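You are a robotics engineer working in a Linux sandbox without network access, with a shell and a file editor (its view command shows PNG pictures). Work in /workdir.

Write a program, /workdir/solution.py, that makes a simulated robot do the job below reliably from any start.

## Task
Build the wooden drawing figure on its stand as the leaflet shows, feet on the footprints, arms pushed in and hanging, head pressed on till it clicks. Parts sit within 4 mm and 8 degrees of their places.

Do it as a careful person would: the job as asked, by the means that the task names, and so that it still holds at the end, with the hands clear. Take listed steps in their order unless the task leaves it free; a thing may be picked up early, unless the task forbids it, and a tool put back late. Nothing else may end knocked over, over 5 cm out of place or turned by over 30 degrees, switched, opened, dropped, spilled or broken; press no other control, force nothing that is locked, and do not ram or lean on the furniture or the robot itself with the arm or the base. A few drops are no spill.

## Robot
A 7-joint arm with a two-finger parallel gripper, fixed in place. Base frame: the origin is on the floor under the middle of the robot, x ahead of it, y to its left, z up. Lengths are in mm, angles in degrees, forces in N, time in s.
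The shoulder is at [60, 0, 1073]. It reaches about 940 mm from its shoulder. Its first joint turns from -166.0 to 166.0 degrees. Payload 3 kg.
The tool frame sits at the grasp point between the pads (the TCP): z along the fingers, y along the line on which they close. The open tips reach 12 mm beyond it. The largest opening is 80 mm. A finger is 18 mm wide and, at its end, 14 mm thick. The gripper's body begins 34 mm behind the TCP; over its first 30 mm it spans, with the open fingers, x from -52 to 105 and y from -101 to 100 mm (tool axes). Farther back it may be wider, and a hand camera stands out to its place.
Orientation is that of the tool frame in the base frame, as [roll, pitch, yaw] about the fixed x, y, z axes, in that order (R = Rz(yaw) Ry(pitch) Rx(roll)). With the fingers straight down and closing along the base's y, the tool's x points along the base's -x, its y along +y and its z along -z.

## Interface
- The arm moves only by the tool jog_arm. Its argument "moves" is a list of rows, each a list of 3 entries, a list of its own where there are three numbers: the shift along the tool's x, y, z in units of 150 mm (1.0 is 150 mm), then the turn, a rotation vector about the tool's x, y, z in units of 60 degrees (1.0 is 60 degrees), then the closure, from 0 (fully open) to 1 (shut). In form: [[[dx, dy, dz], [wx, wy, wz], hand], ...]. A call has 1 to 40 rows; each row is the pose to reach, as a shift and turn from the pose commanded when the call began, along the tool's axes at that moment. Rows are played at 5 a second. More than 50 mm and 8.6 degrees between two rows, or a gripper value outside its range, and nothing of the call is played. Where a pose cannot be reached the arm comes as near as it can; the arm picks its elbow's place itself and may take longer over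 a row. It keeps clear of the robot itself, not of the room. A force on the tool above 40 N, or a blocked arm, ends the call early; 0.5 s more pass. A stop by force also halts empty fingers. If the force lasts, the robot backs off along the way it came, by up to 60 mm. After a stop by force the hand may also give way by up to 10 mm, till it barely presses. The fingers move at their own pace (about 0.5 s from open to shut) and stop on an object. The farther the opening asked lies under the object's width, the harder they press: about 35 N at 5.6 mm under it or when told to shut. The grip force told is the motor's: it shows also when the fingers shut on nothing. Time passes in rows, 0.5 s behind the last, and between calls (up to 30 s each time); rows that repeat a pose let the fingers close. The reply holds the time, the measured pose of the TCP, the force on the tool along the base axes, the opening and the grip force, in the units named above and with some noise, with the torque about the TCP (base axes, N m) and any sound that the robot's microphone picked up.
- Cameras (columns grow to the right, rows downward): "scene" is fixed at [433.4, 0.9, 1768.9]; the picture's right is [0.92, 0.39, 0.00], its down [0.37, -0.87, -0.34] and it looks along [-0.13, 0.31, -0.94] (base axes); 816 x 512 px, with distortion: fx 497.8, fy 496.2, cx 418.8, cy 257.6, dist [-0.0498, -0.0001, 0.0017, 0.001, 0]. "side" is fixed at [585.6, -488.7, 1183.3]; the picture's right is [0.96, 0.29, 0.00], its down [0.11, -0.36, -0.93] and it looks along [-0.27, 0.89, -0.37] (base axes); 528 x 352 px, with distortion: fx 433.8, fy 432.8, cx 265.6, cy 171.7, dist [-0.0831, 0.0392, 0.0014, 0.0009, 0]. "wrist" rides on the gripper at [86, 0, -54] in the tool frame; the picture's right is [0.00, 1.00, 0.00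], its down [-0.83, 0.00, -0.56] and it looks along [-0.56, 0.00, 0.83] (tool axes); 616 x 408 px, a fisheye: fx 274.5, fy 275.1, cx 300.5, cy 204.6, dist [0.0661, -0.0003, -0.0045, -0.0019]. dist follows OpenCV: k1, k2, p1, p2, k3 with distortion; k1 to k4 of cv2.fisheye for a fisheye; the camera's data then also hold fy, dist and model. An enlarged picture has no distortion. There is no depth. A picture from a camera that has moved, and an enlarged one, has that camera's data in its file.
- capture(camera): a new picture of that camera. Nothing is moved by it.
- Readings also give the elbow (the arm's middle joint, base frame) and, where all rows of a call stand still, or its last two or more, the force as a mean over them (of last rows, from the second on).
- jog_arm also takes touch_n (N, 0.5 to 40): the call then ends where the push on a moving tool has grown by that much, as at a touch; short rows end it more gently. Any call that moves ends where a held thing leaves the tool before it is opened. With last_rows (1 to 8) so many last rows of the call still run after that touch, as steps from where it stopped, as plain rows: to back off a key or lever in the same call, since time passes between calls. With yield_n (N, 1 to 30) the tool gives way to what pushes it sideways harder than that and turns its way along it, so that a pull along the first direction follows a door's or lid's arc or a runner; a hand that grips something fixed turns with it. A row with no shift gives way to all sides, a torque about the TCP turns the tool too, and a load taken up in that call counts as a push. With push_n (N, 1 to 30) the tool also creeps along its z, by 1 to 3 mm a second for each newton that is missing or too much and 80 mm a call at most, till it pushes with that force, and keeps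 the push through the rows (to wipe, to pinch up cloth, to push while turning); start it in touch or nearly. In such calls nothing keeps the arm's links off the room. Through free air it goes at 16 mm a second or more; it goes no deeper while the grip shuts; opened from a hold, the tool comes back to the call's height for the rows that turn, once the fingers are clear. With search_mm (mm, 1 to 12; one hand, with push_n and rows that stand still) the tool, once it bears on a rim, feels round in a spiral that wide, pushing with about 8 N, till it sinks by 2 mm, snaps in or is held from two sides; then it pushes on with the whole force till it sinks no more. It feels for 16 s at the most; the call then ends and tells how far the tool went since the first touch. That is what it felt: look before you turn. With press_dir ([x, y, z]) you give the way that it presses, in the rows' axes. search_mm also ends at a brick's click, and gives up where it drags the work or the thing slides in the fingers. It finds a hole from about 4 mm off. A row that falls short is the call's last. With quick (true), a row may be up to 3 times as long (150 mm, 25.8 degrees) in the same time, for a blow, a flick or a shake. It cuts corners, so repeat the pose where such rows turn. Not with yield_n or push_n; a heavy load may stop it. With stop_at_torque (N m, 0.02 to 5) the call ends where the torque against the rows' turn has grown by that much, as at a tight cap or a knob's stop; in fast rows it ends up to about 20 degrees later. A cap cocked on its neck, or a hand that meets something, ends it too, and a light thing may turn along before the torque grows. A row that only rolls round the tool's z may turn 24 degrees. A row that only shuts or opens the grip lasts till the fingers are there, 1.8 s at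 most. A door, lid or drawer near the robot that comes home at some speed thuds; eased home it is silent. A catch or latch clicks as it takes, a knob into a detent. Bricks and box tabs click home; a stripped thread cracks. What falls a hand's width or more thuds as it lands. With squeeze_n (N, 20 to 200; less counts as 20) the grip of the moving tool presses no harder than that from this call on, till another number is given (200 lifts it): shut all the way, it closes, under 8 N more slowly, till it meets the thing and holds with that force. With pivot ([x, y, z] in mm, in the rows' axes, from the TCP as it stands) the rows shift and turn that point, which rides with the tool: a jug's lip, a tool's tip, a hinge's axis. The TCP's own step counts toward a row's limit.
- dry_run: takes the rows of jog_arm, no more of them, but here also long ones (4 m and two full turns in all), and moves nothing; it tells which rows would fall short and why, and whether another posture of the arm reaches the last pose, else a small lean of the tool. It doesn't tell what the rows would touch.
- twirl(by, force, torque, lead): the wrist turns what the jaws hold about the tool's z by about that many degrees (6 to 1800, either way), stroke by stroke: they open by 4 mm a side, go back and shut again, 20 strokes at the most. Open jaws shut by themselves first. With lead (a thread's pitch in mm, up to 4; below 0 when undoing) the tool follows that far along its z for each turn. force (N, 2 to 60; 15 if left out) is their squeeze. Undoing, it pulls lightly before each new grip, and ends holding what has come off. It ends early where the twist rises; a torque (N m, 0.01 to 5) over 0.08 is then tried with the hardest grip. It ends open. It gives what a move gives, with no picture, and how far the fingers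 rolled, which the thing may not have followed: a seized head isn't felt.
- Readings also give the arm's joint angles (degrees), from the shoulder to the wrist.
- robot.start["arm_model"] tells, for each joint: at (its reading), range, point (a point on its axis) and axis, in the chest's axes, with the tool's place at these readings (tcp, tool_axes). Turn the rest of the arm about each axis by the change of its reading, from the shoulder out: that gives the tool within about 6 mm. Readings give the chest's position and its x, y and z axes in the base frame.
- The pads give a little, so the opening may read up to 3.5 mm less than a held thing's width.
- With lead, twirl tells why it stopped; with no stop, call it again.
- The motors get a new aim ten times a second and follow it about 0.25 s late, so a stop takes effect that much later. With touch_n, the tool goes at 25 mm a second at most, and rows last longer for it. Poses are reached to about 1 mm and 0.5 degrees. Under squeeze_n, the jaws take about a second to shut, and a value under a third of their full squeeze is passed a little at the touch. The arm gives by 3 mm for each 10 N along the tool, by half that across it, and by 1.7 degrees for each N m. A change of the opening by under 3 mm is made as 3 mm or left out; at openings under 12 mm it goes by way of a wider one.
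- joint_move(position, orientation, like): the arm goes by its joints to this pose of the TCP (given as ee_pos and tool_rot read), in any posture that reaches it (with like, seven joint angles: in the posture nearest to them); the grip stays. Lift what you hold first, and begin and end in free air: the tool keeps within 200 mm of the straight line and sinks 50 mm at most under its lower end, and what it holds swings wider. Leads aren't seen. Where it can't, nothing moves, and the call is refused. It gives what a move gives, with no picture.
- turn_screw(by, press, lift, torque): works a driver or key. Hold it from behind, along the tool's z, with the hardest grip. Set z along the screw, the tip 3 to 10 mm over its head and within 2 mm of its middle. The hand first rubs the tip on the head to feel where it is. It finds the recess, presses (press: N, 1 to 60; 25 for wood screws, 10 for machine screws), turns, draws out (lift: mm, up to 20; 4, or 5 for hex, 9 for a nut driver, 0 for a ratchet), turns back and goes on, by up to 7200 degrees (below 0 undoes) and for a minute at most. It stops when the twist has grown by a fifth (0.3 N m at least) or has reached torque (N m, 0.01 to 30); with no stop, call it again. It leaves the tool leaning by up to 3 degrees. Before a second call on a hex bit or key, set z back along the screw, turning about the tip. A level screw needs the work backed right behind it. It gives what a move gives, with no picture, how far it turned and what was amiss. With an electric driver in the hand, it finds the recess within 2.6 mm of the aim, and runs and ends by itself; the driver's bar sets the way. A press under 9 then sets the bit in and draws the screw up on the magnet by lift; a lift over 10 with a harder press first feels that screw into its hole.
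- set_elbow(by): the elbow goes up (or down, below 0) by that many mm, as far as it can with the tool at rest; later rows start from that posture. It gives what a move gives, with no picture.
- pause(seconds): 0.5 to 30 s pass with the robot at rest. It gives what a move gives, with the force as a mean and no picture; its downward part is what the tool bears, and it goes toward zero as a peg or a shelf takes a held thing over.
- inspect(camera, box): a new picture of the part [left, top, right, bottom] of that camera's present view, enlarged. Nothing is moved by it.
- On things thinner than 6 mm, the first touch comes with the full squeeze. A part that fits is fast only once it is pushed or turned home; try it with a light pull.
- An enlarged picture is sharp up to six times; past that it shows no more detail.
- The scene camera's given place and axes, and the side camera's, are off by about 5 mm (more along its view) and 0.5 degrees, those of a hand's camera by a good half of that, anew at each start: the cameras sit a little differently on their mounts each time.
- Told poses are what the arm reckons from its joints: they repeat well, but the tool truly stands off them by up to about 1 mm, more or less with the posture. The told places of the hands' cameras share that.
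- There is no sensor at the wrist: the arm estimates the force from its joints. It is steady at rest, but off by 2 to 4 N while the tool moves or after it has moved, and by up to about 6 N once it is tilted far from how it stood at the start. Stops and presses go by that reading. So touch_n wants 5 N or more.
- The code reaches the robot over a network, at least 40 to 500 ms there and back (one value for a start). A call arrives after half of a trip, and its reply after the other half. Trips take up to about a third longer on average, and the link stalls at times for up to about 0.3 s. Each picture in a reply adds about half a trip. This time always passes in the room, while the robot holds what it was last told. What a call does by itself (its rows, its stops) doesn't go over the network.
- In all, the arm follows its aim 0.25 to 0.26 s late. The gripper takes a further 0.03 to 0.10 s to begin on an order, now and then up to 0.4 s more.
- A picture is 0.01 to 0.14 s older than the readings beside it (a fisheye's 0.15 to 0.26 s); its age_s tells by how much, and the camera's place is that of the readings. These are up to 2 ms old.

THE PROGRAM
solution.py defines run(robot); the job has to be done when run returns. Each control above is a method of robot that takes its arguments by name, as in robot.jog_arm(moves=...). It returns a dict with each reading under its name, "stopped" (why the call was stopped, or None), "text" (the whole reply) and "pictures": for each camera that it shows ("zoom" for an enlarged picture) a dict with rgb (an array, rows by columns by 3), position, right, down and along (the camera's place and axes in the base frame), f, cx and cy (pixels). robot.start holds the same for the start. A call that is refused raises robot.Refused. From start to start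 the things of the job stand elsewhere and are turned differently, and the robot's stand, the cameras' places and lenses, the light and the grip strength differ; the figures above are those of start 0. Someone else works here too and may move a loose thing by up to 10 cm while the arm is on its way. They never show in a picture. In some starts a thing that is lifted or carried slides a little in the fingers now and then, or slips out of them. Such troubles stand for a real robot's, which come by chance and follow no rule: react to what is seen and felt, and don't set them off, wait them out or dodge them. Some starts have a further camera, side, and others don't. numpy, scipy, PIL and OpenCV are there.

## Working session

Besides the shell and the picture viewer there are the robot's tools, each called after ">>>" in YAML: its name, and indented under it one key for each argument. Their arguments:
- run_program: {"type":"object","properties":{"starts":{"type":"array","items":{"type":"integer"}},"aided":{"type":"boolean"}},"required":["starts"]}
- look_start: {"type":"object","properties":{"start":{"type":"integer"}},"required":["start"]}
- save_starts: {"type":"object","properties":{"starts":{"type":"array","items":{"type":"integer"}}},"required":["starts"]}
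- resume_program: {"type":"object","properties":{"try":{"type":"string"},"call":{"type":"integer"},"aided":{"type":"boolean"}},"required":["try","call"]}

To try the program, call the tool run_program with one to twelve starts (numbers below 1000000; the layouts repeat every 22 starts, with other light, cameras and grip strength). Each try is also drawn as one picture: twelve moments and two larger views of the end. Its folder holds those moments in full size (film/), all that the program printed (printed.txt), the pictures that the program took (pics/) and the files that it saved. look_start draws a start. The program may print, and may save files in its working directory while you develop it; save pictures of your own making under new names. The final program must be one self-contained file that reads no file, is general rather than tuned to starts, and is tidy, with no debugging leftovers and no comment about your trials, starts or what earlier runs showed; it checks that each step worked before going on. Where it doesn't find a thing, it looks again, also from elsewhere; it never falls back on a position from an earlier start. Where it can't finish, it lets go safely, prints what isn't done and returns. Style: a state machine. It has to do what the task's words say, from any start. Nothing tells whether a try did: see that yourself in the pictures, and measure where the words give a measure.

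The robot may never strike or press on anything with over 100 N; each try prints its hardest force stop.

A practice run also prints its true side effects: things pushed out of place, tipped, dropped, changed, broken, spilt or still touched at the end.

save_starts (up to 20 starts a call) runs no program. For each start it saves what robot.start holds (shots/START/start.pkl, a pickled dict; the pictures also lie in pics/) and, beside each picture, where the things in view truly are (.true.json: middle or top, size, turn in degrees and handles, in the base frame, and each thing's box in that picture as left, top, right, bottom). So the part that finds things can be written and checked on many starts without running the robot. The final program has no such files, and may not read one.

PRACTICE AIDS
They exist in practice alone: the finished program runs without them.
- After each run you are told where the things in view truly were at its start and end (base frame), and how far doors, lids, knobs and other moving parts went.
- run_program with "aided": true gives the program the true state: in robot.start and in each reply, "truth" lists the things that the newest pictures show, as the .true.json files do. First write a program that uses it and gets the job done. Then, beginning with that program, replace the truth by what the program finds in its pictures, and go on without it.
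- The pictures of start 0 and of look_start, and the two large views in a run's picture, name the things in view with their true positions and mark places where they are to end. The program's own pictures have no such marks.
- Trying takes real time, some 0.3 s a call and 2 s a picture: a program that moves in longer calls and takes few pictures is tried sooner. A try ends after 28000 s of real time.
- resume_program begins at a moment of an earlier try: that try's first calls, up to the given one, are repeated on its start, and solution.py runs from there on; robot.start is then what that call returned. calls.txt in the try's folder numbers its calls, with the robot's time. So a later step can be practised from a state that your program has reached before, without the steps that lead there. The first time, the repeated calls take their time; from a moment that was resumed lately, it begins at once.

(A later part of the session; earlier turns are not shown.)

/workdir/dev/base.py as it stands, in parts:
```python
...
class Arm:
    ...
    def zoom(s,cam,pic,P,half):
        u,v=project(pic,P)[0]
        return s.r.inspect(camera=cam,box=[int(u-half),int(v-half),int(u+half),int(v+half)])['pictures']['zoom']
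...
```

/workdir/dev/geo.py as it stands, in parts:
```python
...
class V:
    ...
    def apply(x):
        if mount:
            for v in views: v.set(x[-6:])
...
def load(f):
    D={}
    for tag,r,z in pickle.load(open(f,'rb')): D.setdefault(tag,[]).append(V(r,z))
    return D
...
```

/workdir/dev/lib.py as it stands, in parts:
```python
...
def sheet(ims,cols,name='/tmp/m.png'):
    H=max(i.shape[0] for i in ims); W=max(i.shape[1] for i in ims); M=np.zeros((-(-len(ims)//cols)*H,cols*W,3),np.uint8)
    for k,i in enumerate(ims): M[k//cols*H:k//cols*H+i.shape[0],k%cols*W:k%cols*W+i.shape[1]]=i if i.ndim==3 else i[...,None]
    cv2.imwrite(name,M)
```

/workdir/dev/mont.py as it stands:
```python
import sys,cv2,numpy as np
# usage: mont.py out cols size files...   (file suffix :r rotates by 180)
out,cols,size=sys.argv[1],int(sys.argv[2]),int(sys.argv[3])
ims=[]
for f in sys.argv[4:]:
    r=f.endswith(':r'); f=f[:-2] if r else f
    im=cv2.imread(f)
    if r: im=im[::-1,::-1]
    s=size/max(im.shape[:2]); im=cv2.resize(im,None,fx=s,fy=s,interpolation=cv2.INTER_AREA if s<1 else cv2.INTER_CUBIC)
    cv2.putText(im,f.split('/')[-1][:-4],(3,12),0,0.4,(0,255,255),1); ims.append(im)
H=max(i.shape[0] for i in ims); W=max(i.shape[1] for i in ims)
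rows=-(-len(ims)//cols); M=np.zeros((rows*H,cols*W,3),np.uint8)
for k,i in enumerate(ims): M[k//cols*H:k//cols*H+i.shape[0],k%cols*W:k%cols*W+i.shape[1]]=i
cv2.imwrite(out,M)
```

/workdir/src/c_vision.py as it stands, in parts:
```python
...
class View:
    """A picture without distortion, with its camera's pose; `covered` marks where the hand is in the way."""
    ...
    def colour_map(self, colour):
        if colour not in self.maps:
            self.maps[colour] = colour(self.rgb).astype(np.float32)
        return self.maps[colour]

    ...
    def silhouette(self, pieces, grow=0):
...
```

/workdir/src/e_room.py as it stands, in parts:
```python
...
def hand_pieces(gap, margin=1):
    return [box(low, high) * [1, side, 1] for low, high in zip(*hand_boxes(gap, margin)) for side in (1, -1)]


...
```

>>> run_program:
  starts: [1,8,9,10,12,15]
  aided: true

```text
start 1: the program ran to its end; ended at 88 s after 64 calls; force stops 0; side effects: none; picture: runs/017_start1/film.png
truly, at the start (base frame, mm): figure stand middle [395.0, 489.0, 761.0], turned -28.0 degrees; wooden lower leg middle [163.0, 815.0, 799.0], turned 68.0 degrees; wooden thigh middle [127.0, 629.0, 791.0], turned 129.0 degrees; wooden arm middle [711.0, 408.0, 756.0], turned 33.0 degrees; wooden lower leg middle [275.0, 776.0, 799.0], turned 6.0 degrees; wooden thigh middle [148.0, 740.0, 791.0], turned -123.0 degrees; wooden arm middle [687.0, 290.0, 756.0], turned -77.0 degrees; wooden hip block middle [547.0, 320.0, 784.0], turned 23.0 degrees; wooden waist ball middle [35.0, 779.0, 758.0], turned 157.0 degrees; wooden chest block middle [626.0, 138.0, 786.0], turned -71.0 degrees; wooden head middle [784.0, 294.0, 762.0], turned -95.0 degrees; leg parts board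 middle [175.0, 748.0, 749.0], turned -45.0 degrees
truly, at the end (base frame, mm): figure stand middle [395.0, 489.0, 761.0], turned -28.0 degrees; wooden lower leg middle [163.0, 815.0, 799.0], turned 68.0 degrees; wooden thigh middle [127.0, 629.0, 791.0], turned 129.0 degrees; wooden arm middle [711.0, 408.0, 756.0], turned 33.0 degrees; wooden lower leg middle [275.0, 776.0, 799.0], turned 6.0 degrees; wooden thigh middle [148.0, 740.0, 791.0], turned -123.0 degrees; wooden arm middle [687.0, 290.0, 756.0], turned -77.0 degrees; wooden hip block middle [547.0, 320.0, 784.0], turned 23.0 degrees; wooden waist ball middle [35.0, 779.0, 758.0], turned 157.0 degrees; wooden chest block middle [626.0, 138.0, 786.0], turned -71.0 degrees; wooden head middle [784.0, 294.0, 762.0], turned -95.0 degrees; body parts board middle [637.0, 287.0, 820.0], turned -45.0 degrees; drawing figure leaflet middle [592.0, 727.0, 873.0], turned -45.0 degrees

start 8: the program ran to its end; ended at 79 s after 61 calls; force stops 0; side effects: none; picture: runs/017_start8/film.png
truly, at the start (base frame, mm): figure stand middle [705.0, 91.0, 761.0], turned -92.0 degrees; wooden lower leg middle [784.0, 390.0, 799.0], turned -154.0 degrees; wooden thigh middle [665.0, 462.0, 791.0], turned 146.0 degrees; wooden arm middle [629.0, -278.0, 756.0], turned -107.0 degrees; wooden lower leg middle [601.0, 521.0, 799.0], turned 62.0 degrees; wooden thigh middle [772.0, 484.0, 791.0], turned 93.0 degrees; wooden arm middle [682.0, -87.0, 756.0], turned 66.0 degrees; wooden hip block middle [768.0, -203.0, 784.0], turned 68.0 degrees; wooden waist ball middle [588.0, 433.0, 758.0], turned 28.0 degrees; wooden chest block middle [739.0, -288.0, 786.0], turned -123.0 degrees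; wooden head middle [688.0, -159.0, 762.0], turned 140.0 degrees
truly, at the end (base frame, mm): figure stand middle [705.0, 91.0, 761.0], turned -92.0 degrees; wooden lower leg middle [784.0, 390.0, 799.0], turned -154.0 degrees; wooden thigh middle [665.0, 462.0, 791.0], turned 146.0 degrees; wooden arm middle [629.0, -278.0, 756.0], turned -107.0 degrees; wooden lower leg middle [601.0, 521.0, 799.0], turned 62.0 degrees; wooden thigh middle [772.0, 484.0, 791.0], turned 93.0 degrees; wooden arm middle [682.0, -87.0, 756.0], turned 66.0 degrees; wooden hip block middle [768.0, -203.0, 784.0], turned 68.0 degrees; wooden waist ball middle [588.0, 433.0, 758.0], turned 28.0 degrees; wooden chest block middle [739.0, -288.0, 786.0], turned -123.0 degrees; wooden head middle [688.0, -159.0, 762.0], turned 140.0 degrees; body parts board middle [703.0, -174.0, 820.0], turned -97.0 degrees; drawing figure leaflet middle [991.0, 115.0, 873.0], turned -92.0 degrees
no view zone0_2

start 9: the program ran to its end; ended at 80 s after 64 calls; force stops 0; side effects: none; picture: runs/017_start9/film.png
truly, at the start (base frame, mm): figure stand middle [405.0, 469.0, 761.0], turned -45.0 degrees; wooden lower leg middle [143.0, 807.0, 799.0], turned -171.0 degrees; wooden thigh middle [218.0, 735.0, 791.0], turned -45.0 degrees; wooden arm middle [616.0, 256.0, 756.0], turned 25.0 degrees; wooden lower leg middle [13.0, 662.0, 799.0], turned -20.0 degrees; wooden thigh middle [105.0, 600.0, 791.0], turned 147.0 degrees; wooden arm middle [671.0, 319.0, 756.0], turned 133.0 degrees; wooden hip block middle [528.0, 274.0, 784.0], turned -168.0 degrees; wooden waist ball middle [171.0, 479.0, 755.0], turned 14.0 degrees; wooden chest block middle [653.0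, 172.0, 786.0], turned 13.0 degrees; wooden head middle [733.0, 252.0, 762.0], turned 114.0 degrees; leg parts board middle [175.0, 677.0, 749.0], turned -45.0 degrees
truly, at the end (base frame, mm): figure stand middle [405.0, 469.0, 761.0], turned -45.0 degrees; wooden lower leg middle [143.0, 807.0, 799.0], turned -171.0 degrees; wooden thigh middle [218.0, 735.0, 791.0], turned -45.0 degrees; wooden arm middle [616.0, 256.0, 756.0], turned 25.0 degrees; wooden lower leg middle [13.0, 662.0, 799.0], turned -20.0 degrees; wooden thigh middle [105.0, 600.0, 791.0], turned 147.0 degrees; wooden arm middle [671.0, 319.0, 756.0], turned 133.0 degrees; wooden hip block middle [528.0, 274.0, 784.0], turned -168.0 degrees; wooden waist ball middle [171.0, 479.0, 755.0], turned 14.0 degrees; wooden chest block middle [653.0, 172.0, 786.0], turned 13.0 degrees; wooden head middle [733.0, 252.0, 762.0], turned 114.0 degrees; body parts board middle [594.0, 254.0, 820.0], turned -40.0 degrees; drawing figure leaflet middle [592.0, 656.0, 873.0], turned -45.0 degrees

start 10: the program ran to its end; ended at 76 s after 65 calls; force stops 0; side effects: none; picture: runs/017_start10/film.png
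truly, at the start (base frame, mm): figure stand middle [306.0, 438.0, 761.0], turned -63.0 degrees; wooden lower leg middle [30.0, 622.0, 799.0], turned -46.0 degrees; wooden thigh middle [23.0, 837.0, 791.0], turned 53.0 degrees; wooden arm middle [342.0, 215.0, 755.0], turned 154.0 degrees; wooden lower leg middle [178.0, 740.0, 799.0], turned 32.0 degrees; wooden thigh middle [91.0, 677.0, 791.0], turned -170.0 degrees; wooden arm middle [425.0, 239.0, 756.0], turned -172.0 degrees; wooden hip block middle [584.0, 209.0, 784.0], turned 14.0 degrees; wooden waist ball middle [47.0, 784.0, 758.0], turned 179.0 degrees; wooden chest block middle [474.0, 152.0, 786.0], turned -80.0 degrees; wooden head middle [541.0, 267.0, 762.0], turned -54.0 degrees
truly, at the end (base frame, mm): figure stand middle [306.0, 438.0, 761.0], turned -63.0 degrees; wooden lower leg middle [30.0, 622.0, 799.0], turned -46.0 degrees; wooden thigh middle [23.0, 837.0, 791.0], turned 53.0 degrees; wooden arm middle [342.0, 215.0, 755.0], turned 154.0 degrees; wooden lower leg middle [178.0, 740.0, 799.0], turned 32.0 degrees; wooden thigh middle [91.0, 677.0, 791.0], turned -170.0 degrees; wooden arm middle [425.0, 239.0, 756.0], turned -172.0 degrees; wooden hip block middle [584.0, 209.0, 784.0], turned 14.0 degrees; wooden waist ball middle [47.0, 784.0, 758.0], turned 179.0 degrees; wooden chest block middle [474.0, 152.0, 786.0], turned -80.0 degrees; wooden head middle [541.0, 267.0, 762.0], turned -54.0 degrees; body parts board middle [475.0, 264.0, 820.0], turned -47.0 degrees

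start 12: the program ran to its end; ended at 77 s after 65 calls; force stops 0; side effects: none; picture: runs/017_start12/film.png
truly, at the start (base frame, mm): figure stand middle [463.0, 385.0, 761.0], turned -47.0 degrees; wooden lower leg middle [171.0, 565.0, 799.0], turned 52.0 degrees; wooden thigh middle [42.0, 711.0, 753.0], turned -101.0 degrees; wooden arm middle [610.0, 249.0, 756.0], turned 156.0 degrees; wooden lower leg middle [233.0, 629.0, 799.0], turned -70.0 degrees; wooden thigh middle [326.0, 699.0, 791.0], turned -108.0 degrees; wooden arm middle [809.0, 238.0, 752.0], turned -16.0 degrees; wooden hip block middle [685.0, 171.0, 784.0], turned -60.0 degrees; wooden waist ball middle [130.0, 536.0, 758.0], turned 139.0 degrees; wooden chest block middle [555.0, 153.0, 786.0], turned 148.0 degrees; wooden head middle [736.0, 110.0, 762.0], turned -121.0 degrees; leg parts board middle [211.0, 642.0, 749.0], turned -45.0 degrees
truly, at the end (base frame, mm): figure stand middle [463.0, 385.0, 761.0], turned -47.0 degrees; wooden lower leg middle [171.0, 565.0, 799.0], turned 52.0 degrees; wooden thigh middle [42.0, 711.0, 753.0], turned -101.0 degrees; wooden arm middle [610.0, 249.0, 756.0], turned 156.0 degrees; wooden lower leg middle [233.0, 629.0, 799.0], turned -70.0 degrees; wooden thigh middle [326.0, 699.0, 791.0], turned -108.0 degrees; wooden arm middle [809.0, 238.0, 752.0], turned -16.0 degrees; wooden hip block middle [685.0, 171.0, 784.0], turned -60.0 degrees; wooden waist ball middle [130.0, 536.0, 758.0], turned 139.0 degrees; wooden chest block middle [555.0, 153.0, 786.0], turned 148.0 degrees; wooden head middle [736.0, 110.0, 762.0], turned -121.0 degrees; body parts board middle [666.0, 189.0, 820.0], turned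 -46.0 degrees; drawing figure leaflet middle [628.0, 621.0, 873.0], turned -45.0 degrees

start 15: the program ran to its end; ended at 84 s after 64 calls; force stops 0; side effects: none; picture: runs/017_start15/film.png
truly, at the start (base frame, mm): figure stand middle [355.0, 459.0, 761.0], turned -64.0 degrees; wooden lower leg middle [146.0, 552.0, 799.0], turned -115.0 degrees; wooden thigh middle [3.0, 820.0, 752.0], turned -135.0 degrees; wooden arm middle [541.0, 286.0, 756.0], turned 170.0 degrees; wooden lower leg middle [130.0, 778.0, 799.0], turned -119.0 degrees; wooden thigh middle [88.0, 676.0, 791.0], turned 139.0 degrees; wooden arm middle [643.0, 160.0, 755.0], turned 38.0 degrees; wooden hip block middle [597.0, 256.0, 784.0], turned -154.0 degrees; wooden waist ball middle [35.0, 594.0, 755.0], turned -72.0 degrees; wooden chest block middle [719.0, 243.0, 786.0], turned -163.0 degrees; wooden head middle [578.0, 165.0, 762.0], turned 116.0 degrees; leg parts board middle [140.0, 713.0, 749.0], turned -45.0 degrees; body parts board middle [581.0, 267.0, 820.0], turned -51.0 degrees; drawing figure leaflet middle [605.0, 654.0, 873.0], turned -46.0 degrees
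truly, at the end (base frame, mm): figure stand middle [355.0, 459.0, 761.0], turned -64.0 degrees; wooden lower leg middle [146.0, 552.0, 799.0], turned -115.0 degrees; wooden thigh middle [3.0, 820.0, 752.0], turned -135.0 degrees; wooden arm middle [541.0, 286.0, 756.0], turned 170.0 degrees; wooden lower leg middle [130.0, 778.0, 799.0], turned -119.0 degrees; wooden thigh middle [88.0, 676.0, 791.0], turned 139.0 degrees; wooden arm middle [643.0, 160.0, 755.0], turned 38.0 degrees; wooden hip block middle [597.0, 256.0, 784.0], turned -154.0 degrees; wooden waist ball middle [35.0, 594.0, 755.0], turned -72.0 degrees; wooden chest block middle [719.0, 243.0, 786.0], turned -163.0 degrees; wooden head middle [578.0, 165.0, 762.0], turned 116.0 degrees; body parts board middle [581.0, 267.0, 820.0], turned -51.0 degrees; drawing figure leaflet middle [605.0, 654.0, 873.0], turned -46.0 degrees
```

```bash
cd /workdir; cat runs/01[67]*/printed.txt; python3 dev/mont.py /tmp/m.png 7 280 runs/016_start4/pics/*zoom.png
```

```text
no view zone0_2
```

View /tmp/m.png

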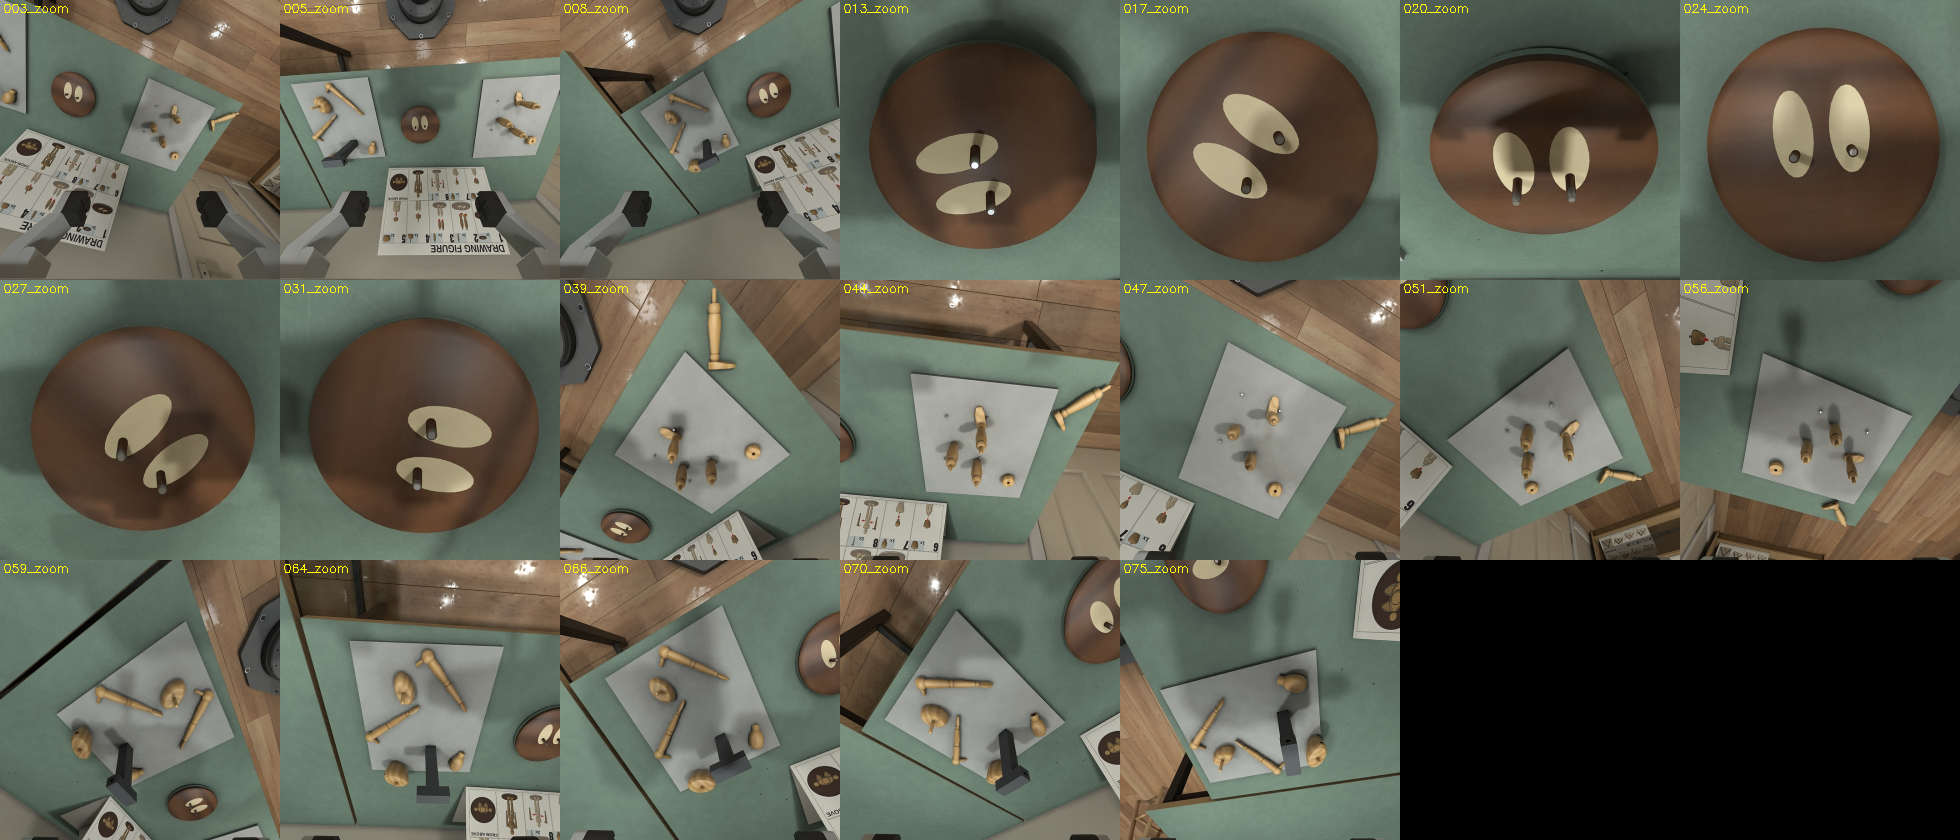

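```bash
cd /workdir/dev; cat >> lib.py <<'EOF'
def loadrun(d,mount=None):
    log=json.load(open(d+'/log.json')); F=sorted(glob.glob(d+'/pics/*zoom.png')); out={}; g=np.ones(3)
    for tag,e in log.items():
        f=F[e['n']]; z=json.load(open(f[:-3]+'json')); z['rgb']=cv2.imread(f)[...,::-1].copy(); v=View(z,g); g=v.gains
        if mount is not None: v.T=v.told@mount
        v.covered=v.silhouette([apply(np.array(e['at']),p) for p in hand_pieces(e['gap'],0.5)[:8]],2); out[tag]=v
    return out
RUNS=sorted(glob.glob('/workdir/runs/01[67]_*'),key=lambda d:int(d.split('start')[1]))
EOF
cat > t3.py <<'EOF'
from lib import *
ims=[]
for d,tag in zip([RUNS[i] for i in(0,1,3,5,6,7)],['over1','zone1_1','over2','zone1_3','cal2','zone0_1']):
    v=loadrun(d)[tag]; ims.append(cv2.resize(np.clip(v.rgb[...,::-1],0,255).astype(np.uint8),(270,270),interpolation=cv2.INTER_AREA))
    for c in (wood,cream,brown,green,grey,dark): ims.append(cv2.resize((v.colour_map(c)*255).astype(np.uint8),(270,270),interpolation=cv2.INTER_AREA))
sheet(ims,7)
EOF
python3 t3.py
```

```text
(no output)
```

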